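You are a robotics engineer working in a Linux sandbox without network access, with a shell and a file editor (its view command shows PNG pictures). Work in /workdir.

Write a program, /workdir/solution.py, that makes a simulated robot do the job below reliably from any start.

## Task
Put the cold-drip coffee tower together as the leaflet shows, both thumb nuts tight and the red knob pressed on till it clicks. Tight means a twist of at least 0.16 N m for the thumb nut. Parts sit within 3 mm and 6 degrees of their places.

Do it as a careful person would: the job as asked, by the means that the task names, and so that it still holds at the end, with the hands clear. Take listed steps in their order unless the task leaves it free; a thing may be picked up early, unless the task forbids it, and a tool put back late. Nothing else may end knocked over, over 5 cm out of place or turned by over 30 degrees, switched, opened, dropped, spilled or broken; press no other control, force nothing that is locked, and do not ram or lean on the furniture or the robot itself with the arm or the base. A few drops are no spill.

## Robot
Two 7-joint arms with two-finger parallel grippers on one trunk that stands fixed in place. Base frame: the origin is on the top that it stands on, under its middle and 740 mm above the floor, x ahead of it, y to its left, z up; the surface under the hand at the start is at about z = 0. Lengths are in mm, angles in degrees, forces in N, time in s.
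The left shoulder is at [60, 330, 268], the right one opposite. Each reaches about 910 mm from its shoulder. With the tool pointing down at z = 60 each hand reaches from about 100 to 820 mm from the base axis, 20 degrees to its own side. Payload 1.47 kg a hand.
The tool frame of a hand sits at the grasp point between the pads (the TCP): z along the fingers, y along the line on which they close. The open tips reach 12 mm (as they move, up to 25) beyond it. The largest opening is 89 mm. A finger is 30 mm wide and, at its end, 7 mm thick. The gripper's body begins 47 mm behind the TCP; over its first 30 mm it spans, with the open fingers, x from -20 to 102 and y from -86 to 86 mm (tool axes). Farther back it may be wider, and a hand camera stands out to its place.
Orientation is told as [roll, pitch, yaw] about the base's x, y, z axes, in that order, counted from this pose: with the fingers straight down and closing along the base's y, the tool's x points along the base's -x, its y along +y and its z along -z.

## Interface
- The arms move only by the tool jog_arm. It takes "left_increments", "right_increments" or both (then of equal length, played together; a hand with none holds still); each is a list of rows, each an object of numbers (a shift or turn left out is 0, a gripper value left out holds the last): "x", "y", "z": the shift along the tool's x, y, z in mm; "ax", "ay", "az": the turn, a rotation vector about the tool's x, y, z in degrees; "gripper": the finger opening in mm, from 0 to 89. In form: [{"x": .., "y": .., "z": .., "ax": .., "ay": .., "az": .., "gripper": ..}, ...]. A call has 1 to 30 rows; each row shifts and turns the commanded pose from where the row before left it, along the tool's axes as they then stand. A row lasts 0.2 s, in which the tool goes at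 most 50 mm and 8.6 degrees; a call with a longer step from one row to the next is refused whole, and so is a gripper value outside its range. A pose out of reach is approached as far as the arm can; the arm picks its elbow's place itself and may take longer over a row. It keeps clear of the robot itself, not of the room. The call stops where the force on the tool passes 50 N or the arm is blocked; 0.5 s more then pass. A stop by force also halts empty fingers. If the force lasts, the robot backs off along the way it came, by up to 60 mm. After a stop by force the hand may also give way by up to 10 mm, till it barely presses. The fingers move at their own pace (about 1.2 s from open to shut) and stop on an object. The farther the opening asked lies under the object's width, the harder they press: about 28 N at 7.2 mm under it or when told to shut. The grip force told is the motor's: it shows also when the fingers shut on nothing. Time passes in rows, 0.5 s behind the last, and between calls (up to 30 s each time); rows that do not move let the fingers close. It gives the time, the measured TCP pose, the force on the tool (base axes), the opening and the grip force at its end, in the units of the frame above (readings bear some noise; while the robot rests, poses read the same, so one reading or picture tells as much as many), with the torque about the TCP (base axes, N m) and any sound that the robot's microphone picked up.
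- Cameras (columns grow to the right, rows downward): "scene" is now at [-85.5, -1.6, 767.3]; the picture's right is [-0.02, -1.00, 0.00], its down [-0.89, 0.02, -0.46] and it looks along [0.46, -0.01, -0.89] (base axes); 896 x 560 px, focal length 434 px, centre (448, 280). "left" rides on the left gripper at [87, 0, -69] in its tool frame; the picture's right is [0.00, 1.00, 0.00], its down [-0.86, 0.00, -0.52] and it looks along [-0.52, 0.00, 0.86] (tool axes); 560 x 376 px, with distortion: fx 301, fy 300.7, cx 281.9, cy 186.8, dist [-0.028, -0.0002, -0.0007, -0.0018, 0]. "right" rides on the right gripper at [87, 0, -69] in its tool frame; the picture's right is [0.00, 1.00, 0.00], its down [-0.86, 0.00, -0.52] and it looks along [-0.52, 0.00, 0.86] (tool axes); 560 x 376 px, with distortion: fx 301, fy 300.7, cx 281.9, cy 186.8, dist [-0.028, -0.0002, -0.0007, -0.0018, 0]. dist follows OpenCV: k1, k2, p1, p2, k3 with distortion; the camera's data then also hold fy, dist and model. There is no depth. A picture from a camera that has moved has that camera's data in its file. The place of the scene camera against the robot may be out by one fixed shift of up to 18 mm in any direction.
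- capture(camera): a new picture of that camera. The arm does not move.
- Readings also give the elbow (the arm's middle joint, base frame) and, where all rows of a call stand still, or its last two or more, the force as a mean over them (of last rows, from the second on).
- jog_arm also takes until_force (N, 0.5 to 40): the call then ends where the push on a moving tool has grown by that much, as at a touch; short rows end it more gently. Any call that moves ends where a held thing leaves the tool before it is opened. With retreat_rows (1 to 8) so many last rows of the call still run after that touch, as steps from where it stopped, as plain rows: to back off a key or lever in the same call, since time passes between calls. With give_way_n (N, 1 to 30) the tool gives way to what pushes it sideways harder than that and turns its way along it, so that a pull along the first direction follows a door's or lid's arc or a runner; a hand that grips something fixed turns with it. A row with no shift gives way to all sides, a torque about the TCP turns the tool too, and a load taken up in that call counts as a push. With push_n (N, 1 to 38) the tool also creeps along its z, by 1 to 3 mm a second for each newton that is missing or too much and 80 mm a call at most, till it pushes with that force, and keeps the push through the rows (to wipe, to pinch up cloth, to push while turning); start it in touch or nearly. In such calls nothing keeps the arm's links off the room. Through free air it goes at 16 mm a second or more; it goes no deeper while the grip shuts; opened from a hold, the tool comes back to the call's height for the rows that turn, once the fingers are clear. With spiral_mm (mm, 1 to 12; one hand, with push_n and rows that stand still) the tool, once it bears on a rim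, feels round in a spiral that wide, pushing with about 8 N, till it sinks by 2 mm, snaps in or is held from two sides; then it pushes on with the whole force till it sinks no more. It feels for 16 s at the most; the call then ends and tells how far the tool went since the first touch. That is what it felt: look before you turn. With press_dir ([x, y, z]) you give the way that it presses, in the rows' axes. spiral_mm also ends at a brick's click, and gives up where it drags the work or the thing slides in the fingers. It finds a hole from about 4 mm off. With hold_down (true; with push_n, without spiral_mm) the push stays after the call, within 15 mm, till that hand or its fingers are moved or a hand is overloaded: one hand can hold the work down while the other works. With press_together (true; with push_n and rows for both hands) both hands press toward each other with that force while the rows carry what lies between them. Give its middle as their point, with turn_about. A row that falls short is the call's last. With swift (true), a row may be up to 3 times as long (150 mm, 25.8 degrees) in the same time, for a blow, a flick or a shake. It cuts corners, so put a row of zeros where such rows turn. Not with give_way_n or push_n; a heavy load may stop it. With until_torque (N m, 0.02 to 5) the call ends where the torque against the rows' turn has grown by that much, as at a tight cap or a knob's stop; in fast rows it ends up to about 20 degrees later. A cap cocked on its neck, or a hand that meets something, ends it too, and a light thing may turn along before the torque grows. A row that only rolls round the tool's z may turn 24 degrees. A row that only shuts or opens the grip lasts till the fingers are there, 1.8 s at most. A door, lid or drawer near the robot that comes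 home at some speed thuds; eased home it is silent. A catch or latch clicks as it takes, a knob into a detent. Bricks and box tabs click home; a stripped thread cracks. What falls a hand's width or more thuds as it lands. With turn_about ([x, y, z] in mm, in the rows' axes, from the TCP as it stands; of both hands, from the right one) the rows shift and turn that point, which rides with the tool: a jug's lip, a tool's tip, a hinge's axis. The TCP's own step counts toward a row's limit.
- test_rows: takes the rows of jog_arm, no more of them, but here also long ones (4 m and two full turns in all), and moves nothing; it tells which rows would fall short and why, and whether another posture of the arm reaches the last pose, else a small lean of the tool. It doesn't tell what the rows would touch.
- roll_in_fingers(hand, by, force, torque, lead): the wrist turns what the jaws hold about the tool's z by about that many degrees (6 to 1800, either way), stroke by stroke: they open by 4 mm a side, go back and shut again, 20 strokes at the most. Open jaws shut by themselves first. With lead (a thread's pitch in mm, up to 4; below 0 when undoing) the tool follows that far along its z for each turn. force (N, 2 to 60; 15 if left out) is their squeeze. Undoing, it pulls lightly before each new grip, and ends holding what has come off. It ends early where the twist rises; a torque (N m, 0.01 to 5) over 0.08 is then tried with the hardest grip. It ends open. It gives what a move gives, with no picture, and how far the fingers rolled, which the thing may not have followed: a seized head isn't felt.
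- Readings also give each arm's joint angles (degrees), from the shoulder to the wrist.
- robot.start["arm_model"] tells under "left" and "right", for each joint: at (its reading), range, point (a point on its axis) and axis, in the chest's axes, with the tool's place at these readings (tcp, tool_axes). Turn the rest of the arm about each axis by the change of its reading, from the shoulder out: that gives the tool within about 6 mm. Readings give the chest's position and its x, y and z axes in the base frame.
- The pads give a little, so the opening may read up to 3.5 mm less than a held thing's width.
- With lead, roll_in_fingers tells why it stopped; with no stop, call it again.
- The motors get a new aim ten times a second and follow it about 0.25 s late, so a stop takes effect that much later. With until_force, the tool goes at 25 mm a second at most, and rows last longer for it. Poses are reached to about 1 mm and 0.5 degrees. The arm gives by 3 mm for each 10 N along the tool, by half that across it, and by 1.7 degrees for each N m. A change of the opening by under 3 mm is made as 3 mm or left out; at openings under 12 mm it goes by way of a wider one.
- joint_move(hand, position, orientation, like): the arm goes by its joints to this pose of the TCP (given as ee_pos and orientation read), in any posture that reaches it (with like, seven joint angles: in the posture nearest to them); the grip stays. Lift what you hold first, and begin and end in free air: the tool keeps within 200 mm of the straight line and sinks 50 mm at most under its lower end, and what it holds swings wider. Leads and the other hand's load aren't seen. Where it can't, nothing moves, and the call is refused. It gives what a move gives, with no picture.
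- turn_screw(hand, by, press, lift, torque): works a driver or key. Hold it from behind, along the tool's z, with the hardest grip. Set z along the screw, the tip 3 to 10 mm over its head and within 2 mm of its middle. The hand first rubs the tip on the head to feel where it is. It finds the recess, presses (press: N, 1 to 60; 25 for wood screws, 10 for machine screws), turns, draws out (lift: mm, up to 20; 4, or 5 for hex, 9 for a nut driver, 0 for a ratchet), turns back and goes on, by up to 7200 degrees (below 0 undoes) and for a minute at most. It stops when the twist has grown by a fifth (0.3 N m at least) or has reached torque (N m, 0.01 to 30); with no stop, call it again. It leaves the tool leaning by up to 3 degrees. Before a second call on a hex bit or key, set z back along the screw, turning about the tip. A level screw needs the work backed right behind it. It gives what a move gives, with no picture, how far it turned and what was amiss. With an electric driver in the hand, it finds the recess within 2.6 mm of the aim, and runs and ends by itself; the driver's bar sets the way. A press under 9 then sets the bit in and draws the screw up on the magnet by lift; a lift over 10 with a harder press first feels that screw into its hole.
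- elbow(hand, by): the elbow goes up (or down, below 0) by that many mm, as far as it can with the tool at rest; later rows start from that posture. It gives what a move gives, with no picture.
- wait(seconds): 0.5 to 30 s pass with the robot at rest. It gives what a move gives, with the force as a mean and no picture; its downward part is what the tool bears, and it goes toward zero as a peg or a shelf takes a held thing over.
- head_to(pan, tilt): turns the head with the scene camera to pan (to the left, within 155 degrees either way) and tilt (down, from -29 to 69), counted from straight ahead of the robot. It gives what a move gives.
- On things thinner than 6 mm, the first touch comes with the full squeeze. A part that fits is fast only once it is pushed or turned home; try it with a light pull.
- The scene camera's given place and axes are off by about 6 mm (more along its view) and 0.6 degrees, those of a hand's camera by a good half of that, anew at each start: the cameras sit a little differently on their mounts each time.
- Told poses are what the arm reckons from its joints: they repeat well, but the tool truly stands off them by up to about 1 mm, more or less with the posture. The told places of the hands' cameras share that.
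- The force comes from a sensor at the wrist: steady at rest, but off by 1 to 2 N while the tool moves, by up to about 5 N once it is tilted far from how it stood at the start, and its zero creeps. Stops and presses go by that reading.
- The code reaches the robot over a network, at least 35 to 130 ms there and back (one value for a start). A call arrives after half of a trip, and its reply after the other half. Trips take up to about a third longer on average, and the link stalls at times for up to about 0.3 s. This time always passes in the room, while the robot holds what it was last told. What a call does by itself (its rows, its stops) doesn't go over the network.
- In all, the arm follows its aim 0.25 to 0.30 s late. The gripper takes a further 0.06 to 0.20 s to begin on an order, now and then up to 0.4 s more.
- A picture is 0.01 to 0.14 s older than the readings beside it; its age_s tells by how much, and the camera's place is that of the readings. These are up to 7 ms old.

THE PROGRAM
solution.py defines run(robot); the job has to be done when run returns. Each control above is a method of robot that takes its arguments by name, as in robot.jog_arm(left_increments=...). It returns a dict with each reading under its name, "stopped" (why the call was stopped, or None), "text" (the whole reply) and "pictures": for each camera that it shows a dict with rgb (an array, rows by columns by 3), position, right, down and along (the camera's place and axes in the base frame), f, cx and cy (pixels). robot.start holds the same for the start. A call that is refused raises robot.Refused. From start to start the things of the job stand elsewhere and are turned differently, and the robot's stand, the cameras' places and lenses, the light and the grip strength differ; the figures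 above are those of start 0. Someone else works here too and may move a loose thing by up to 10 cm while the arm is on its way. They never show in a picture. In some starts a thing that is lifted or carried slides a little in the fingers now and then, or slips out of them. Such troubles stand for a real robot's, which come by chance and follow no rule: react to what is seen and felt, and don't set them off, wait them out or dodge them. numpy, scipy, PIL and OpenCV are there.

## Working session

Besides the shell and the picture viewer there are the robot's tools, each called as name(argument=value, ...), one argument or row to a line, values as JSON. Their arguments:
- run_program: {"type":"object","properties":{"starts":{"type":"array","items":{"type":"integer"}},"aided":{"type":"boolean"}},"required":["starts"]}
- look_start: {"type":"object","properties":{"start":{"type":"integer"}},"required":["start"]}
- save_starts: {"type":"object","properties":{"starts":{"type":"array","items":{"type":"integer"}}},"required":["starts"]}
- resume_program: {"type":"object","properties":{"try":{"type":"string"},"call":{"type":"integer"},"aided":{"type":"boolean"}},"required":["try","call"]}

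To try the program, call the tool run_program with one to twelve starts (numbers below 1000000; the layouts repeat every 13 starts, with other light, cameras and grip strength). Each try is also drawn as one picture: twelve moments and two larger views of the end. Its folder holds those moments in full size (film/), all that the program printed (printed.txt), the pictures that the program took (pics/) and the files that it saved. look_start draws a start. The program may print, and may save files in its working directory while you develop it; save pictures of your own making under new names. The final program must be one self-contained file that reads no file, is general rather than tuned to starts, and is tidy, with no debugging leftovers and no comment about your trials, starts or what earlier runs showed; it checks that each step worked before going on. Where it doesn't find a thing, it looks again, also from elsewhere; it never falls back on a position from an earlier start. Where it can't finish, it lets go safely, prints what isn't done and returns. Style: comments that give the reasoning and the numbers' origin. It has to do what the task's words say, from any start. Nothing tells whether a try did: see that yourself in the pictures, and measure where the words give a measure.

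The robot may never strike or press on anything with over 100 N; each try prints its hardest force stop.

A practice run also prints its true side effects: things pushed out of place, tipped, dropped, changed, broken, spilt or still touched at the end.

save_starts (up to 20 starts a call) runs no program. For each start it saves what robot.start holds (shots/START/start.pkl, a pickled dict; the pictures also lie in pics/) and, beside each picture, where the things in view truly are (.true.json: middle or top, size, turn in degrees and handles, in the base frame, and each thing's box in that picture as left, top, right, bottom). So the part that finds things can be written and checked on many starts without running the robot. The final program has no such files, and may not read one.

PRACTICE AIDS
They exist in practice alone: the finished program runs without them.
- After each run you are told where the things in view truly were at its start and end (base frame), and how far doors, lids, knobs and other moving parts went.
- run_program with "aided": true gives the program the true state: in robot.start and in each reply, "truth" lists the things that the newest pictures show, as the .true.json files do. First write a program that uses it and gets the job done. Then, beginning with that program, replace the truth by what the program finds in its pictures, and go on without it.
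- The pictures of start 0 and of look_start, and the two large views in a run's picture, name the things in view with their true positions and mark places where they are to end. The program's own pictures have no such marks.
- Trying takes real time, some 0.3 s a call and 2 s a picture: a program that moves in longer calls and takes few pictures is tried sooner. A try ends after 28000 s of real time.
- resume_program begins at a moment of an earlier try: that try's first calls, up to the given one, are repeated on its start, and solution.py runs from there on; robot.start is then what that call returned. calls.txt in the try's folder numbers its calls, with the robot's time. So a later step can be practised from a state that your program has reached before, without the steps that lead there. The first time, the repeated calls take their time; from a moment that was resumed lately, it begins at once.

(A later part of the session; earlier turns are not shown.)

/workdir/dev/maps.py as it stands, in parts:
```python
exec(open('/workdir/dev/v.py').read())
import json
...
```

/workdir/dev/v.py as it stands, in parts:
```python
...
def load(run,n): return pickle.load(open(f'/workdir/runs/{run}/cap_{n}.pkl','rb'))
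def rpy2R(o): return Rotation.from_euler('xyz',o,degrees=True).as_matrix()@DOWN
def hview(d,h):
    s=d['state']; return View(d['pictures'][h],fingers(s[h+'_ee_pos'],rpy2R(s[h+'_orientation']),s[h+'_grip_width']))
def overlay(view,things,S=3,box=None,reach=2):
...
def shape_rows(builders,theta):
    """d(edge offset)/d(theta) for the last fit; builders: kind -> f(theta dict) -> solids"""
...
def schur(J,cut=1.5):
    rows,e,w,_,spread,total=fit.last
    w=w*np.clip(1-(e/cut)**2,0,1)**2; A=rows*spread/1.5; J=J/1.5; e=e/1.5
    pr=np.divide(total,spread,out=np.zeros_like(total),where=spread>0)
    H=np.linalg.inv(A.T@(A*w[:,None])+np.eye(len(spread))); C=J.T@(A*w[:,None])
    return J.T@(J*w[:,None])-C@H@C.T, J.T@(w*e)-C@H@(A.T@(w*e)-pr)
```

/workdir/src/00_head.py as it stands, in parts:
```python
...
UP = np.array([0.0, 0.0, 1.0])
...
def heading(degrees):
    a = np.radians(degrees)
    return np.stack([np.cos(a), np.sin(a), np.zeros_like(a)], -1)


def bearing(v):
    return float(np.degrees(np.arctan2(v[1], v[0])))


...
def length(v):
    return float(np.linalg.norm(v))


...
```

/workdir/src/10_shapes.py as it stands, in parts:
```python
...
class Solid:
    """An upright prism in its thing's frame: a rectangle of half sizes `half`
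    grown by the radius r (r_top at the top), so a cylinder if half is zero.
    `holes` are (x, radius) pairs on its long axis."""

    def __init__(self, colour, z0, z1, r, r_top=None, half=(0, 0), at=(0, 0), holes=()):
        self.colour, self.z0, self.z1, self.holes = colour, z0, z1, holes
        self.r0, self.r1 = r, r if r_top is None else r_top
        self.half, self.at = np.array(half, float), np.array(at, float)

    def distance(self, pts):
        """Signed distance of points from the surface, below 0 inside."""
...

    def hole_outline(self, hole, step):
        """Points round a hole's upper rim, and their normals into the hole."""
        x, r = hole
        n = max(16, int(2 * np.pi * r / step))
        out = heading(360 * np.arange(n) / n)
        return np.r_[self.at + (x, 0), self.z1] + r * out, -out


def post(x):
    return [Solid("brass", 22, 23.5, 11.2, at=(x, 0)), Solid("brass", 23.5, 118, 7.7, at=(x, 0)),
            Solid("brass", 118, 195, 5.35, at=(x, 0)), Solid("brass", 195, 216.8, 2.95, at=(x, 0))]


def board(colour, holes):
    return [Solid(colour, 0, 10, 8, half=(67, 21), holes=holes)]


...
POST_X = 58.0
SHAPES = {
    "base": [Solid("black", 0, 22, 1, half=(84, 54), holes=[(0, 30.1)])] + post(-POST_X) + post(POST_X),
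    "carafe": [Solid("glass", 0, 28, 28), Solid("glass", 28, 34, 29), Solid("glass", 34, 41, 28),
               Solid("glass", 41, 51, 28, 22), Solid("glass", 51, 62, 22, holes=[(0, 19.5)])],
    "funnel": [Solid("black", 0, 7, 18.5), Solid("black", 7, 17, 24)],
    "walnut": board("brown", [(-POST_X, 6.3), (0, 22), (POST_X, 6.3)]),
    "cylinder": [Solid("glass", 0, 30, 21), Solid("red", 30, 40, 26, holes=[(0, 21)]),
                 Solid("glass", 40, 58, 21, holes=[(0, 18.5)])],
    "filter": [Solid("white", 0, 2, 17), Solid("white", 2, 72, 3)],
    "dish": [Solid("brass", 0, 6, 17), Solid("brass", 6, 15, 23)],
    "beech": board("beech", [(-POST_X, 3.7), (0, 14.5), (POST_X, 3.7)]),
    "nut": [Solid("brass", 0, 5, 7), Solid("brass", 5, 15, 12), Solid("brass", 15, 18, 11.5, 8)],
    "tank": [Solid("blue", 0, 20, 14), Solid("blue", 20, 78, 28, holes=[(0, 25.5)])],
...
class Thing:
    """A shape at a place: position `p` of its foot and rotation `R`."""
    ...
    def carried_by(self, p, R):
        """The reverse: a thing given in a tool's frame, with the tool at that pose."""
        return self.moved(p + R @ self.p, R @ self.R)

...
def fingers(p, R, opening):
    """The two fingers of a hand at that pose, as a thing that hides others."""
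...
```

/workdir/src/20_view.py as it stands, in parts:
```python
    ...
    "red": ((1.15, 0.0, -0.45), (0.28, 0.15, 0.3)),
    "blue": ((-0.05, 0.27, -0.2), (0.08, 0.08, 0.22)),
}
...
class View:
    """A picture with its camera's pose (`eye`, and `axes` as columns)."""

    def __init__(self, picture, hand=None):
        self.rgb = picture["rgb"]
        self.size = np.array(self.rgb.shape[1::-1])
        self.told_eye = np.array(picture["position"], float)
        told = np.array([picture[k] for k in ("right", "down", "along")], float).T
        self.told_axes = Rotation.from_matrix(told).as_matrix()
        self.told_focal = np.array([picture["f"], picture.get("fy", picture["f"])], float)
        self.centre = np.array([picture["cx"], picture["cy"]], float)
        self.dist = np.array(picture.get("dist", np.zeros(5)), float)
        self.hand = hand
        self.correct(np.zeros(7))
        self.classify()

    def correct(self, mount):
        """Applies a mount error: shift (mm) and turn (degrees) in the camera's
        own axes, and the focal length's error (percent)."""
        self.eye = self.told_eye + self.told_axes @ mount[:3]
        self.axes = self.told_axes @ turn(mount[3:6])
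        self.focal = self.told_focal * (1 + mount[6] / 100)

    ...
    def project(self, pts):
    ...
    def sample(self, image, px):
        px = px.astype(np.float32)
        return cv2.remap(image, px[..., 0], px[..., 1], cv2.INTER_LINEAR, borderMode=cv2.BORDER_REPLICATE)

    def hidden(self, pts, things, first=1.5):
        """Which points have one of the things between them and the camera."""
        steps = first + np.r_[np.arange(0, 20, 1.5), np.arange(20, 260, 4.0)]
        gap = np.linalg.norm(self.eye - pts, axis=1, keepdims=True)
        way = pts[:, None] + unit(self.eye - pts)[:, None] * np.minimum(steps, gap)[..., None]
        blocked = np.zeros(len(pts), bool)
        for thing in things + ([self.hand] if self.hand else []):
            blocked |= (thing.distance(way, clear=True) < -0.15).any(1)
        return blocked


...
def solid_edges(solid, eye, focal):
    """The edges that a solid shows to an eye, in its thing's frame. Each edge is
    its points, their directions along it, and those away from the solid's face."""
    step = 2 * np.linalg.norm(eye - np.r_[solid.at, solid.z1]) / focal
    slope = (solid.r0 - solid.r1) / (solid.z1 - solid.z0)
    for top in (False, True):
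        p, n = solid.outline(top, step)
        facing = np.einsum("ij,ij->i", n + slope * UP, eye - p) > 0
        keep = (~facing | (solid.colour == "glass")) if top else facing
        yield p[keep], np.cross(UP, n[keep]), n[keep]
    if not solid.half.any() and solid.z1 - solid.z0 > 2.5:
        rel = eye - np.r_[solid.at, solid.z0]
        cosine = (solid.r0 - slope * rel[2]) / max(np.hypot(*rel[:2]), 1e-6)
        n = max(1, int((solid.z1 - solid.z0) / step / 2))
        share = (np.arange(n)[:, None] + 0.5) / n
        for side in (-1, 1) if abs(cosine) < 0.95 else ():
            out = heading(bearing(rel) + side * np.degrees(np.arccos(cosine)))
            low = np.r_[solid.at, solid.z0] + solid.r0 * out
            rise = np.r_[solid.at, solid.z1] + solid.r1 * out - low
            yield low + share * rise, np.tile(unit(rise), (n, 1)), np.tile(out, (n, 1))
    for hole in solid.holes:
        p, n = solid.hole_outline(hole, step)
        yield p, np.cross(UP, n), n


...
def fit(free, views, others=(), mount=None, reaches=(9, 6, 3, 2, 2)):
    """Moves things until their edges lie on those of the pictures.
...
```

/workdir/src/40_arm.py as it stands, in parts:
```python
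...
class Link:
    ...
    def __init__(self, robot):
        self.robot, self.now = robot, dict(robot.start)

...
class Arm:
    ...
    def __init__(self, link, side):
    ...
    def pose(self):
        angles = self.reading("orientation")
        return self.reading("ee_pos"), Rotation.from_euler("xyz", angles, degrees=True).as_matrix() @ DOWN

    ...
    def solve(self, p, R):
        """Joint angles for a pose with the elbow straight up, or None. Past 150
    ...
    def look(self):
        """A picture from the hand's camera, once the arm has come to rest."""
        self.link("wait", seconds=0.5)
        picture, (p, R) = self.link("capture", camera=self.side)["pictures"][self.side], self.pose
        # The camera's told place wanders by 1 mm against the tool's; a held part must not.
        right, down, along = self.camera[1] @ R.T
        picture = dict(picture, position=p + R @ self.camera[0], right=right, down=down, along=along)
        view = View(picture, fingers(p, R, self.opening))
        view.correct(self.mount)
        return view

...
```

View /workdir/runs/011_start22/film.png

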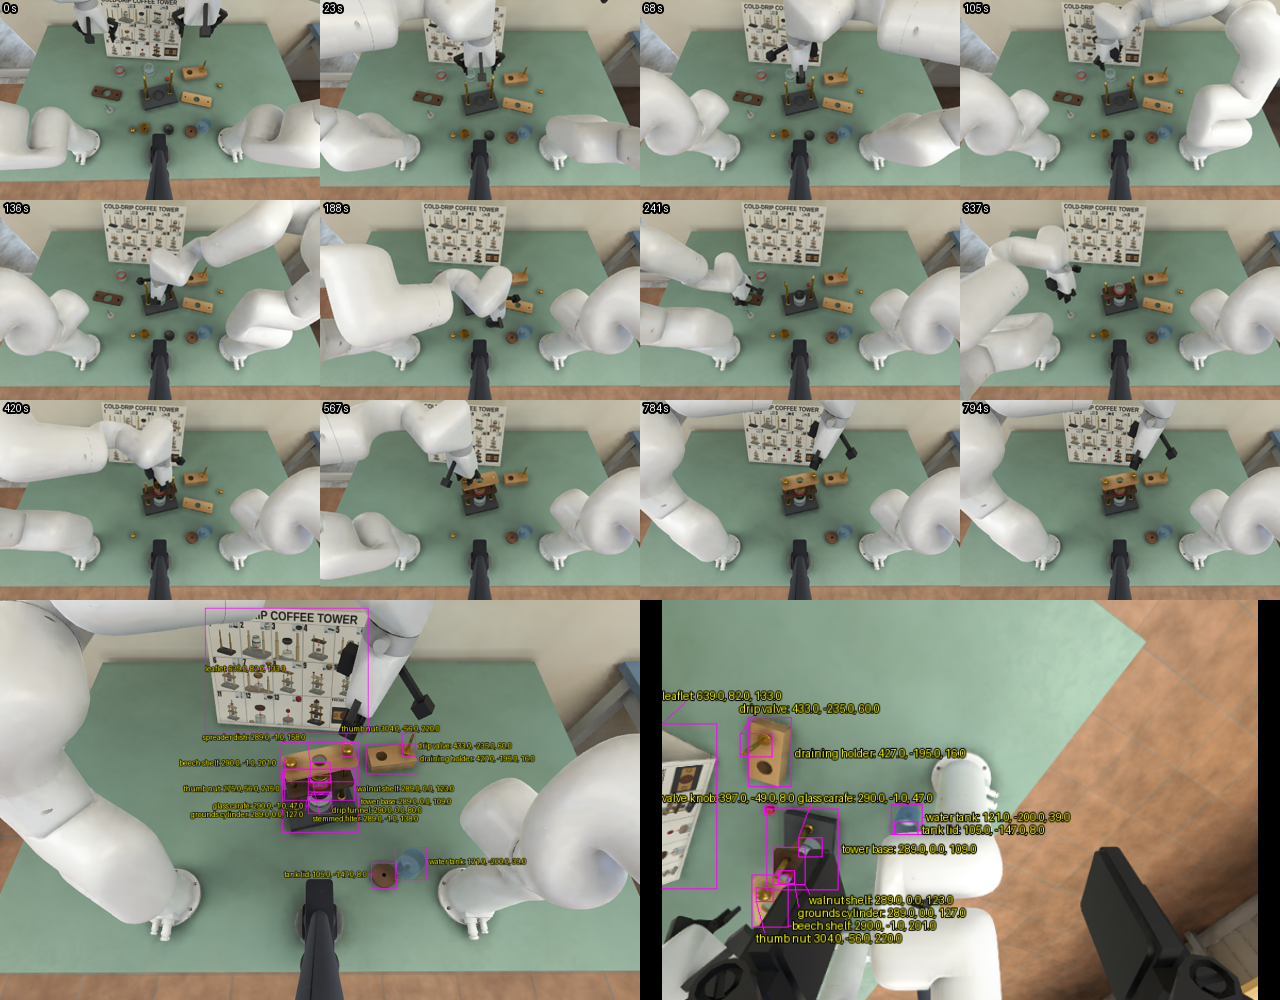

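```bash
cd /workdir; python3 - <<'E'
s=open('src/20_view.py').read()
s=s.replace('def __init__(self, picture, hand=None):','def __init__(self, picture, near=()):').replace('self.hand = hand','self.near = list(near)  # the robot\'s own parts that hide things').replace('things + ([self.hand] if self.hand else [])','things + self.near')
open('src/20_view.py','w').write(s)
s=open('src/40_arm.py').read()
s=s.replace('View(picture, fingers(p, R, self.opening))','View(picture, [fingers(p, R, self.opening)])')
open('src/40_arm.py','w').write(s)
s=open('dev/v.py').read()
s=s.replace("View(d['pictures'][h],fingers(s[h+'_ee_pos'],rpy2R(s[h+'_orientation']),s[h+'_grip_width']))","View(d['pictures'][h],[fingers(s[h+'_ee_pos'],rpy2R(s[h+'_orientation']),s[h+'_grip_width'])])")
s+='''
import re,os
def note(*a): pass
class L: pass
def look(run,i):
    o=L(); d=pickle.load(open(f'/workdir/runs/{run}/look_{i:03d}.pkl','rb')); o.d=d; h=o.side=d['camera']; s=d['state']
    pic=dict(d['pic'],rgb=np.ascontiguousarray(cv2.imread(f'/workdir/runs/{run}/look_{i:03d}.png')[:,:,::-1]))
    o.tower=[Thing(k,p,R=R) for k,p,R in d['tower']]; o.loose=[Thing(k,p,R=R) for k,p,R in d['loose']]; o.held=None
    if h=='scene': o.view=View(pic); return o
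    p,R=o.pose=np.array(s[h+'_ee_pos']),rpy2R(s[h+'_orientation']); r,dn,al=d['cam'][1]@R.T
    o.view=View(dict(pic,position=p+R@d['cam'][0],right=r,down=dn,along=al),[fingers(p,R,s[h+'_grip_width'])]); o.view.correct(d['mount']); o.mount=d['mount']
    if d['held']: k,hp,hR=d['held']; o.held=Thing(k,hp,R=hR).carried_by(p,R)
    return o
def events(run):
    out=[]; kind=None
    for l in open(f'/workdir/runs/{run}/log.txt'):
        m=re.match(r'\\d+ #(\\d+) (\\w+) (\\w*)',l)
        if not m: continue
        if m[2]=='plan': kind=m[3]
        out.append((int(m[1]),m[2],kind,l))
    return out
'''
open('dev/v.py','w').write(s)
E
cat > dev/t_dims.py <<'E'
exec(open('/workdir/dev/v.py').read())
th=dict(h=22,hx=84,hy=54,rec=30.1,px=58,cr=11.2,ch=1.5,r1=7.7,z1=118,r2=5.35,z2=196,r3=2.95,z3=217)
sig=dict(hx=.3,hy=.3)
def base(t,_=None):
    S=[Solid('black',0,t['h'],1,half=(t['hx'],t['hy']),holes=[(0,t['rec'])])]
    for x in (-t['px'],t['px']):
        S+=[Solid('brass',t['h'],t['h']+t['ch'],t['cr'],at=(x,0)),Solid('brass',t['h']+t['ch'],t['z1'],t['r1'],at=(x,0)),Solid('brass',t['z1'],t['z2'],t['r2'],at=(x,0)),Solid('brass',t['z2'],t['z3'],t['r3'],at=(x,0))]
    return S
t0=dict(th); data=[]
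for run in sys.argv[1:]:
  ev=events(run); n=max(e[0] for e in ev)
  Ls=[look(run,i) for i in range(n+1) if i<13 or any(e[0]==i and e[1] in('measure','check') and e[2] in('carafe','funnel','walnut','cylinder') for e in ev)]
  for h in ('left','right'):
    ls=[l for l in Ls if l.side==h]
    if len(ls)<5: continue
    for l in ls: l.view.near+=l.tower[1:]+([l.held] if l.held else [])
    b=ls[-1].tower[0]; b.p[2]=0; m=ls[-1].mount.copy()
    for l in ls: l.view.correct(m)
    data.append((run,h,[l.view for l in ls],b,m))
for it in range(3):
    H=np.diag([1/sig.get(k,3)**2 for k in th]); g=-H@np.array([th[k]-t0[k] for k in th])
    for s,h,vs,b,m in data:
        b.solids=base(th); b.p[2]=0
        q=fit([(b,[10,10,.1,.1,.1,3])],vs,mount=m,reaches=(8,5,3,2.5) if it==0 else (3,2.5))
        a,c=schur(shape_rows({'base':base},th),cut=[2,1.5,1.5][it]); H+=a; g+=c
        r,e,w=fit.last[:3]; k=(w>.05)&(abs(e)<1.5)
        if it==2: print(s,h,len(vs),'q %.2f rms %.3f'%(q[0],e[k].std()),m,b.p)
    d=np.linalg.solve(H,g)
    for k,x in zip(th,d): th[k]+=x
    print({k:round(float(v),2) for k,v in th.items()})
E
python3 dev/t_dims.py 011_start22 011_start16 011_start26 011_start18; grep calibrated runs/011*/log.txt
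python3 - <<'E'
exec(open('/workdir/dev/v.py').read())
ims=[]
for i,k in ((28,'walnut'),(48,'beech'),(53,'nut')):
    l=look('011_start22',i); ims.append(overlay(l.view,[l.held]+l.tower,2,(150,0,420,376)))
cv2.imwrite('tmp/a.png',np.hstack(ims))
E
```

```text
{'h': 22.43, 'hx': 83.99, 'hy': 53.94, 'rec': 30.03, 'px': 57.91, 'cr': 11.18, 'ch': 1.69, 'r1': 7.73, 'z1': 118.33, 'r2': 5.35, 'z2': 195.51, 'r3': 2.92, 'z3': 216.34}
{'h': 22.52, 'hx': 83.97, 'hy': 53.91, 'rec': 30.01, 'px': 57.89, 'cr': 11.23, 'ch': 1.7, 'r1': 7.76, 'z1': 118.42, 'r2': 5.36, 'z2': 195.3, 'r3': 2.93, 'z3': 216.07}
011_start22 left 15 q 0.75 rms 0.473 [ 3.25 -3.29  1.71  0.03  0.04 -0.36  0.03] [290.02   0.2    0.  ]
011_start22 right 9 q 0.74 rms 0.519 [-1.69  3.12 -2.89 -0.02  0.14  0.44  0.1 ] [290.26  -0.08  -0.  ]
011_start16 left 15 q 0.75 rms 0.498 [-4.05  0.79 -2.44  0.06  0.19 -0.07 -0.22] [500.57  70.52   0.04]
011_start16 right 6 q 0.84 rms 0.441 [ 2.17 -4.26  7.59  0.32 -0.06  0.37  0.05] [500.15  70.6    0.01]
011_start26 left 7 q 0.83 rms 0.455 [-2.2   1.84 -3.91 -0.09 -0.13  0.49 -0.01] [349.4  20.5  -0. ]
011_start26 right 6 q 0.81 rms 0.468 [-4.19  3.16 -0.66  0.13 -0.26  0.14 -0.03] [349.09  20.38  -0.  ]
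011_start18 left 6 q 0.81 rms 0.400 [-2.24 -1.89  0.08 -0.04 -0.03  0.24  0.02] [339.62 189.43   0.  ]
011_start18 right 6 q 0.85 rms 0.452 [ 1.14  0.81 -1.02  0.09 -0.05  0.48  0.02] [339.59 188.51  -0.  ]
{'h': 22.58, 'hx': 83.95, 'hy': 53.9, 'rec': 30.0, 'px': 57.88, 'cr': 11.27, 'ch': 1.62, 'r1': 7.77, 'z1': 118.48, 'r2': 5.37, 'z2': 195.19, 'r3': 2.93, 'z3': 215.95}
runs/011_start16/log.txt:40 #6 calibrated left [-4.    1.34 -3.4   0.18  0.19 -0.13  0.08] 0.84 [500.68  70.64  -0.05] 55.10
runs/011_start16/log.txt:76 #12 calibrated right [ 2.3  -3.82  6.6   0.39 -0.09  0.4   0.26] 0.84 [500.24  70.6    0.06] 55.04
runs/011_start18/log.txt:40 #6 calibrated left [-2.16 -1.5  -0.81  0.02 -0.06  0.26  0.2 ] 0.81 [339.61 189.4    0.  ] -88.18
runs/011_start18/log.txt:77 #12 calibrated right [ 1.25  1.21 -1.88  0.16 -0.08  0.53  0.16] 0.86 [339.66 188.57  -0.03] -88.54
runs/011_start22/log.txt:40 #6 calibrated left [ 3.38 -2.98  0.41  0.07  0.03 -0.41  0.32] 0.83 [290.17   0.27   0.03] -75.32
runs/011_start22/log.txt:76 #12 calibrated right [-1.4   3.71 -3.23  0.08  0.12  0.34  0.16] 0.82 [290.23   0.02  -0.04] -75.45
runs/011_start26/log.txt:40 #6 calibrated left [-2.18  2.03 -4.57 -0.04 -0.15  0.56  0.13] 0.85 [349.39  20.5   -0.08] -0.96
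runs/011_start26/log.txt:77 #12 calibrated right [-4.14  3.47 -1.55  0.19 -0.28  0.17  0.19] 0.83 [349.11  20.37  -0.12] -1.05
```

View /workdir/tmp/a.png

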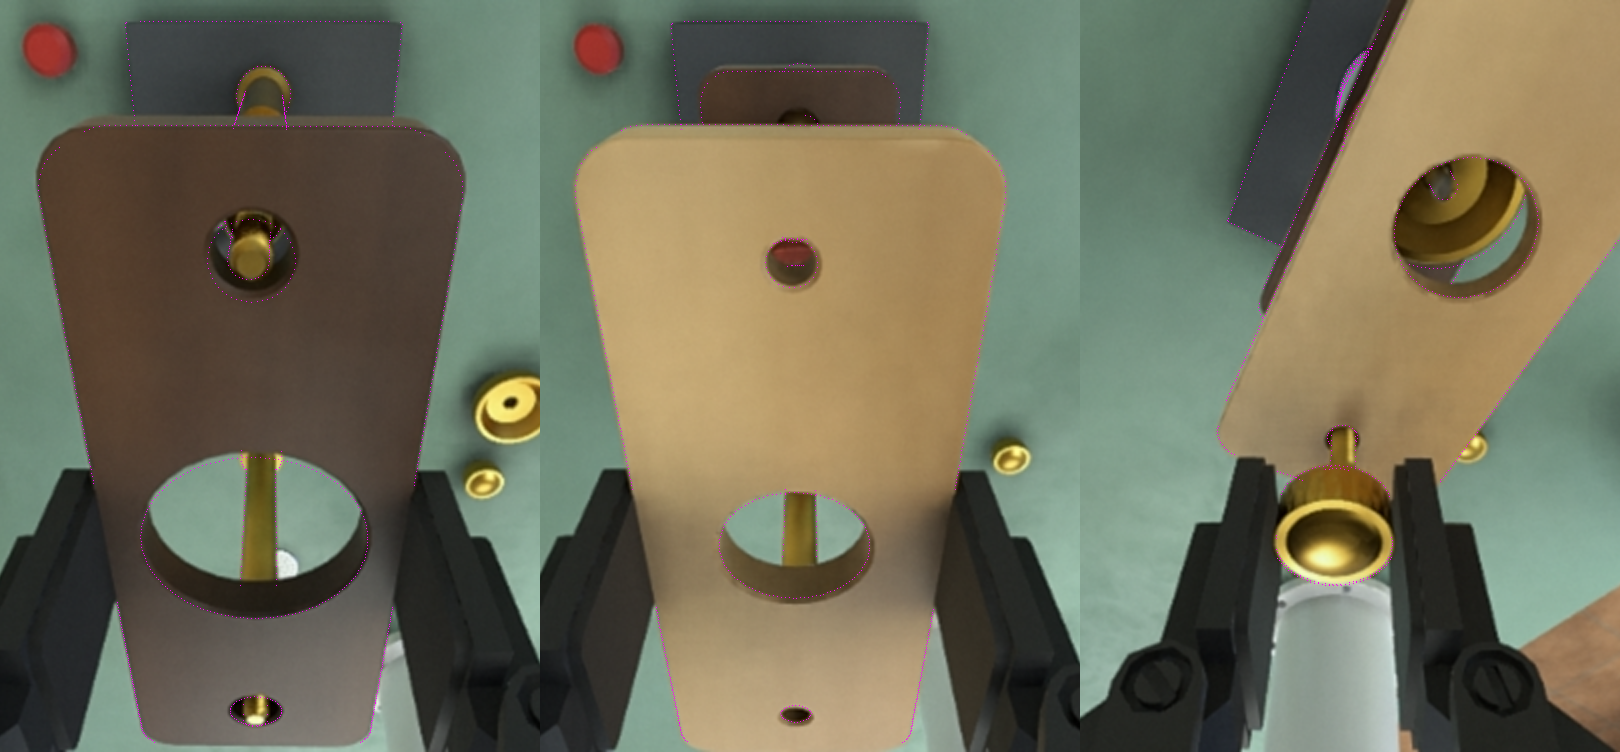

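```bash
cd /workdir; python3 - <<'E'
s=open('src/10_shapes.py').read()
s=s.replace('Solid(colour, 0, 10, 8, half=(67, 21), holes=holes)','Solid(colour, 0, 10, 10, half=(65, 19), holes=holes)')
s=s.replace('''Solid("brass", 5, 15, 12), Solid("brass", 15, 18, 11.5, 8)]''','''Solid("brass", 5, 15, 12), Solid("brass", 15, 18, 8.5, 4)]''')
open('src/10_shapes.py','w').write(s)
E
cat > dev/t_parts.py <<'E'
exec(open('/workdir/dev/v.py').read())
import copy
kinds=sys.argv[1].split(','); runs=sys.argv[2:]
ims=[]
for kind in kinds:
    S0=SHAPES[kind]; th={}
    for z in sorted({s.z0 for s in S0}|{s.z1 for s in S0})[1:]: th['z%g'%z]=z
    for i,s in enumerate(S0):
        th['r%d'%i]=s.r0
        if s.r1!=s.r0: th['t%d'%i]=s.r1
        if s.half.any(): th['hx'],th['hy']=s.half
        for x,r in s.holes:
            th['h%d_%d'%(i,x!=0)]=r
            if x: th['px']=abs(x)
    def build(t,_=None):
        return [Solid(s.colour,t.get('z%g'%s.z0,0),t['z%g'%s.z1],t['r%d'%i],t.get('t%d'%i),half=(t['hx'],t['hy']) if s.half.any() else (0,0),holes=[(np.sign(x)*t.get('px',0),t['h%d_%d'%(i,x!=0)]) for x,r in s.holes]) for i,s in enumerate(S0)]
    t0=dict(th); data=[]
    for run in runs:
        for i,ev,k,line in events(run):
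            if k!=kind or ev not in('hover','held','measure','check'): continue
            l=look(run,i); al=l.tower+l.loose
            if ev in('hover','held'): t=min([t for t in l.loose if t.kind==kind],key=lambda t:length(t.p-l.pose[0])); t.p[2]=6 if kind=='valve' else round(t.p[2]/10)*10; sz=.25
            elif ev=='measure': t=l.held; sz=.5
            else: t=l.tower[-1]; sz=1
            data.append((l,t,[x for x in al if x is not t],sz,ev))
    for it in range(4):
        H=np.eye(len(th))/1.5**2; g=-H@np.array([th[k]-t0[k] for k in th]); qs=[]
        for l,t,oth,sz,ev in data:
            u=Thing(kind,t.p,R=t.R,solids=build(th))
            q=fit([(u,[3,3,sz,.2,.2,0 if u.is_round else 1])],[l.view],oth,reaches=(7,5,3,2.5) if it==0 else (4,2.5)); qs.append(q[0])
            t.p[:2]=u.p[:2]; l.u=u
            if q[0]>.2: a,c=schur(shape_rows({kind:build},th),cut=[3,2,1.5,1.5][it]); H+=a; g+=c
        d=np.linalg.solve(H,g)
        for k,x in zip(th,d): th[k]+=x
    sd=np.sqrt(np.diag(np.linalg.inv(H)))
    print(kind,len(data),'q %.2f min %.2f'%(np.mean(qs),min(qs)),' '.join('%s=%.2f(%.1f)'%(k,th[k],s) for k,s in zip(th,sd)))
    for l,t,oth,sz,ev in [d for d in data if d[4]=='held'][:1]+[d for d in data if d[4]=='measure'][1:2]:
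        c=l.view.project(l.u.p+UP*l.u.height/2).round().astype(int); x0=np.clip(c[0]-80,0,400); y0=np.clip(c[1]-95,0,376-170)
        l.view.near+=oth; ims.append(overlay(l.view,[l.u],2,(x0,y0,x0+160,y0+170)))
if len(ims)%2: ims.append(ims[0]*0)
cv2.imwrite('/workdir/tmp/%s.png'%kinds[0],np.vstack([np.hstack(ims[0::2]),np.hstack(ims[1::2])]))
E
python3 dev/t_parts.py carafe,funnel,cylinder,filter 011_start22 011_start16 011_start26 & python3 dev/t_parts.py walnut,beech,dish,nut 011_start22 011_start16; wait
```

```text
walnut 10 q 0.77 min 0.51 z10=10.41(0.4) r0=8.06(0.3) hx=66.27(0.3) hy=20.79(0.3) h0_1=6.08(0.1) px=57.82(0.2) h0_0=21.68(0.1)
beech 5 q 0.92 min 0.86 z10=11.01(0.5) r0=7.92(0.3) hx=66.24(0.4) hy=20.95(0.3) h0_1=3.47(0.1) px=57.65(0.3) h0_0=14.49(0.1)
dish 5 q 0.81 min 0.67 z6=6.55(0.9) z15=14.95(0.7) r0=17.00(1.5) r1=23.04(0.2)
nut 10 q 0.63 min 0.35 z5=5.03(0.4) z15=15.00(0.3) z18=18.17(0.6) r0=7.71(0.3) r1=11.62(0.1) r2=8.50(1.5) t2=4.67(1.1)
carafe 13 q 0.56 min 0.51 z28=28.42(0.2) z34=34.91(0.2) z41=41.32(0.1) z51=50.78(0.1) z62=61.72(0.1) r0=28.87(0.1) r1=29.21(0.1) r2=29.24(0.1) r3=29.23(0.1) t3=22.10(0.1) r4=22.56(0.0) h4_0=19.70(0.0)
funnel 11 q 0.91 min 0.81 z7=7.62(0.7) z17=17.10(0.5) r0=18.80(0.6) r1=23.93(0.1)
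cylinder 5 q 0.80 min 0.62 z30=28.99(0.4) z40=39.36(0.3) z58=57.67(0.2) r0=21.06(0.2) r1=26.02(0.1) h1_0=21.02(0.1) r2=21.24(0.1) h2_0=18.80(0.1)
filter 5 q 0.93 min 0.83 z2=1.69(0.5) z72=71.53(0.3) r0=16.99(0.2) r1=3.03(0.1)
```

View /workdir/tmp/carafe.png

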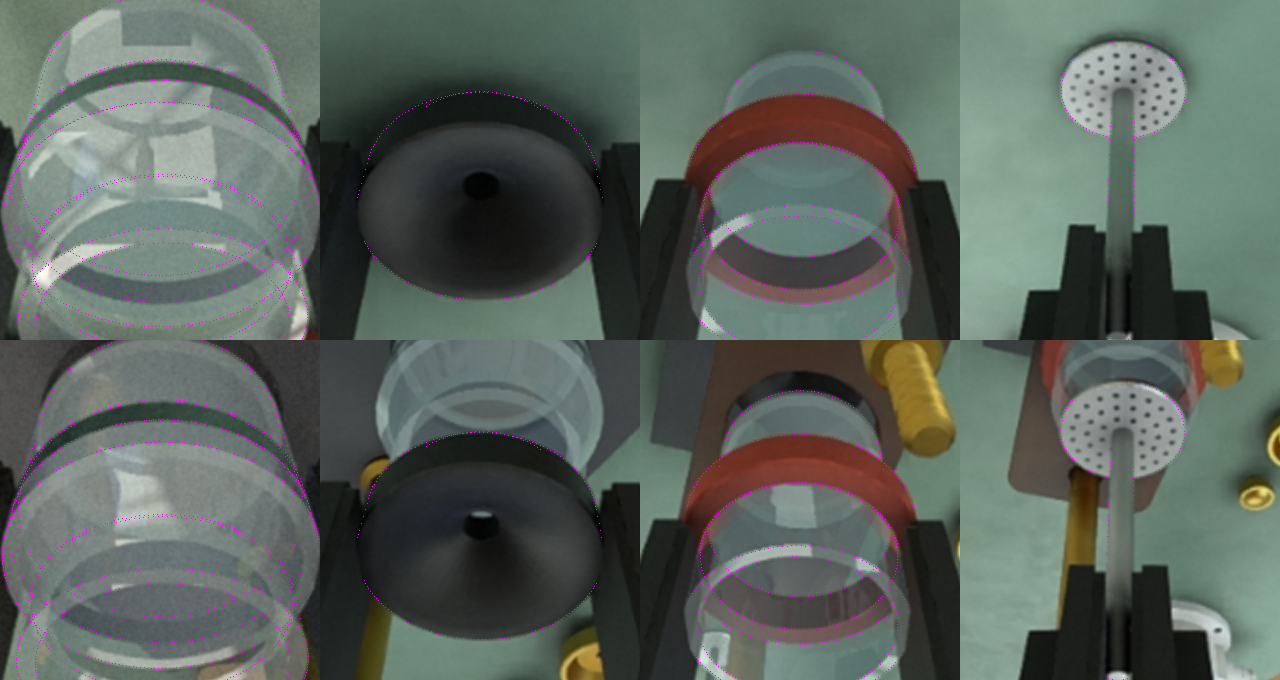

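View /workdir/tmp/walnut.png

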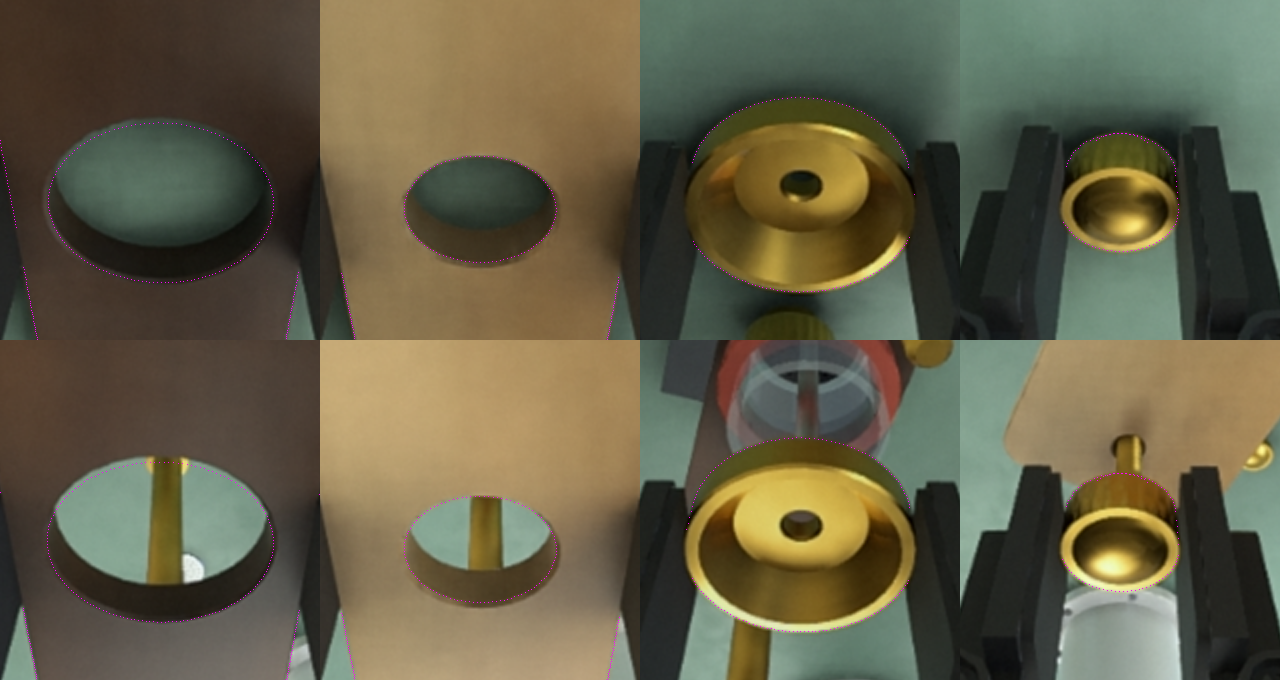

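```bash
cd /workdir; python3 - <<'E'
s=open('src/10_shapes.py').read()
s=s.replace('''    `holes` are (x, radius) pairs on its long axis."""''','''    `holes` are (x, radius) pairs on its long axis; one sees `through` some."""''')
s=s.replace('at=(0, 0), holes=()):\n        self.colour, self.z0, self.z1, self.holes = colour, z0, z1, holes','at=(0, 0), holes=(), through=False):\n        self.colour, self.z0, self.z1, self.holes, self.through = colour, z0, z1, holes, through')
s=s.replace('''    def hole_outline(self, hole, step):
        """Points round a hole's upper rim, and their normals into the hole."""''','''    def hole_outline(self, hole, top, step):
        """Points round a hole's upper or lower rim, and their normals into the hole."""''').replace('np.r_[self.at + (x, 0), self.z1] + r * out, -out','np.r_[self.at + (x, 0), self.z1 if top else self.z0] + r * out, -out')
s=s.replace('Solid(colour, 0, 10, 10, half=(65, 19), holes=holes)','Solid(colour, 0, 10, 8, half=(67, 21), holes=holes, through=True)')
s=s.replace('''[Solid("glass", 0, 28, 28), Solid("glass", 28, 34, 29), Solid("glass", 34, 41, 28),
               Solid("glass", 41, 51, 28, 22), Solid("glass", 51, 62, 22, holes=[(0, 19.5)])]''','''[Solid("glass", 0, 28.4, 29), Solid("green", 28.4, 34.9, 29.2, holes=[(0, 28.5)]),
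               Solid("glass", 34.9, 41.3, 29.2), Solid("glass", 41.3, 51, 29.2, 22.3),
               Solid("glass", 51, 62, 22.5, holes=[(0, 19.7)])]''')
s=s.replace('''[Solid("glass", 0, 30, 21), Solid("red", 30, 40, 26, holes=[(0, 21)]),
                 Solid("glass", 40, 58, 21, holes=[(0, 18.5)])]''','''[Solid("glass", 0, 29.5, 21), Solid("red", 29.5, 39.7, 26, holes=[(0, 21)]),
                 Solid("glass", 39.7, 58, 21.2, holes=[(0, 18.8)])]''')
s=s.replace('Solid("brass", 0, 5, 7), Solid("brass", 5, 15, 12), Solid("brass", 15, 18, 8.5, 4)','Solid("brass", 0, 5, 7.5), Solid("brass", 5, 15, 11.7), Solid("brass", 15, 18, 8.5, 4)')
s=s.replace('(-POST_X, 6.3), (0, 22), (POST_X, 6.3)','(-POST_X, 6.1), (0, 21.7), (POST_X, 6.1)').replace('(-POST_X, 3.7), (0, 14.5), (POST_X, 3.7)','(-POST_X, 3.5), (0, 14.5), (POST_X, 3.5)')
s=s.replace('''[Solid("brass", 22, 23.5, 11.2, at=(x, 0)), Solid("brass", 23.5, 118, 7.7, at=(x, 0)),
            Solid("brass", 118, 195, 5.35, at=(x, 0)), Solid("brass", 195, 216.8, 2.95, at=(x, 0))]''','''[Solid("brass", 22.4, 24, 11.2, at=(x, 0)), Solid("brass", 24, 118.3, 7.75, at=(x, 0)),
            Solid("brass", 118.3, 195.5, 5.35, at=(x, 0)), Solid("brass", 195.5, 216.3, 2.93, at=(x, 0))]''').replace('Solid("black", 0, 22, 1, half=(84, 54), holes=[(0, 30.1)])','Solid("black", 0, 22.4, 1, half=(84, 54), holes=[(0, 30)])')
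open('src/10_shapes.py','w').write(s)
s=open('src/20_view.py').read()
s=s.replace('''    for hole in solid.holes:
        p, n = solid.hole_outline(hole, step)
        yield p, np.cross(UP, n), n
''','''    for hole, top in itertools.product(solid.holes, (True, False) if solid.through else (True,)):
        p, n = solid.hole_outline(hole, top, step)
        # Of a through hole only the outline counts: its upper rim is chamfered.
        keep = ((np.einsum("ij,ij->i", n, eye - p) > 0) != top) | (not solid.through)
        yield p[keep], np.cross(UP, n[keep]), n[keep]
''')
s=s.replace('''    "blue": ((-0.05''','''    "green": ((-0.05, -0.03, -0.85), (0.07, 0.06, 0.2)),
    "blue": ((-0.05''')
open('src/20_view.py','w').write(s)
s=open('dev/t_parts.py').read()
s=s.replace("for x,r in s.holes]) for i,s","for x,r in s.holes],through=s.through) for i,s")
s=s.replace("l.view.near+=oth; ims.append(overlay(l.view,[l.u],2,(x0,y0,x0+160,y0+170)))","l.view.near+=oth; ims.append(overlay(l.view,[l.u],2,(x0,y0,x0+160,y0+170) if l.u.is_round else (150,0,420,376)))")
s=s.replace("np.vstack([np.hstack(ims[0::2]),np.hstack(ims[1::2])])","np.vstack([np.hstack(ims[0::2]),np.hstack(ims[1::2])]) if ims[0].shape[0]<400 else np.hstack(ims[:3])")
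open('dev/t_parts.py','w').write(s)
E
python3 dev/t_parts.py walnut,beech 011_start22 011_start16; python3 - <<'E'
exec(open('/workdir/dev/v.py').read())
for run,i in (('011_start22',14),('011_start16',14),('011_start26',14),('011_start22',13),('011_start16',13)):
    l=look(run,i); t=[t for t in l.loose if t.kind=='carafe'][0]; fit([(t,[3,3,.2,.1,.1,0])],[l.view])
    d=bearing(l.view.eye-t.p); P=t.p+29.2*heading(d+np.arange(-50,50,5.))+31.6*UP
    x=l.view.sample(l.view.tint,l.view.project(P)[None])[0]; print(x.mean(0),x.std(0))
E
```

```text
walnut 10 q 0.84 min 0.65 z10=9.35(0.2) r0=8.09(0.3) hx=67.13(0.3) hy=21.07(0.3) h0_1=6.13(0.1) px=58.18(0.1) h0_0=21.98(0.1)
beech 5 q 0.91 min 0.73 z10=9.31(0.3) r0=8.30(0.3) hx=67.78(0.3) hy=21.05(0.3) h0_1=3.70(0.1) px=58.77(0.2) h0_0=15.07(0.1)
[-0.12 -0.03 -0.47] [0.02 0.03 0.09]
[-0.15  0.04 -0.26] [0.01 0.01 0.07]
[-0.15 -0.05 -0.6 ] [0.01 0.01 0.04]
[-0.08  0.   -0.36] [0.02 0.01 0.11]
[-0.08  0.04 -0.18] [0.02 0.01 0.05]
```

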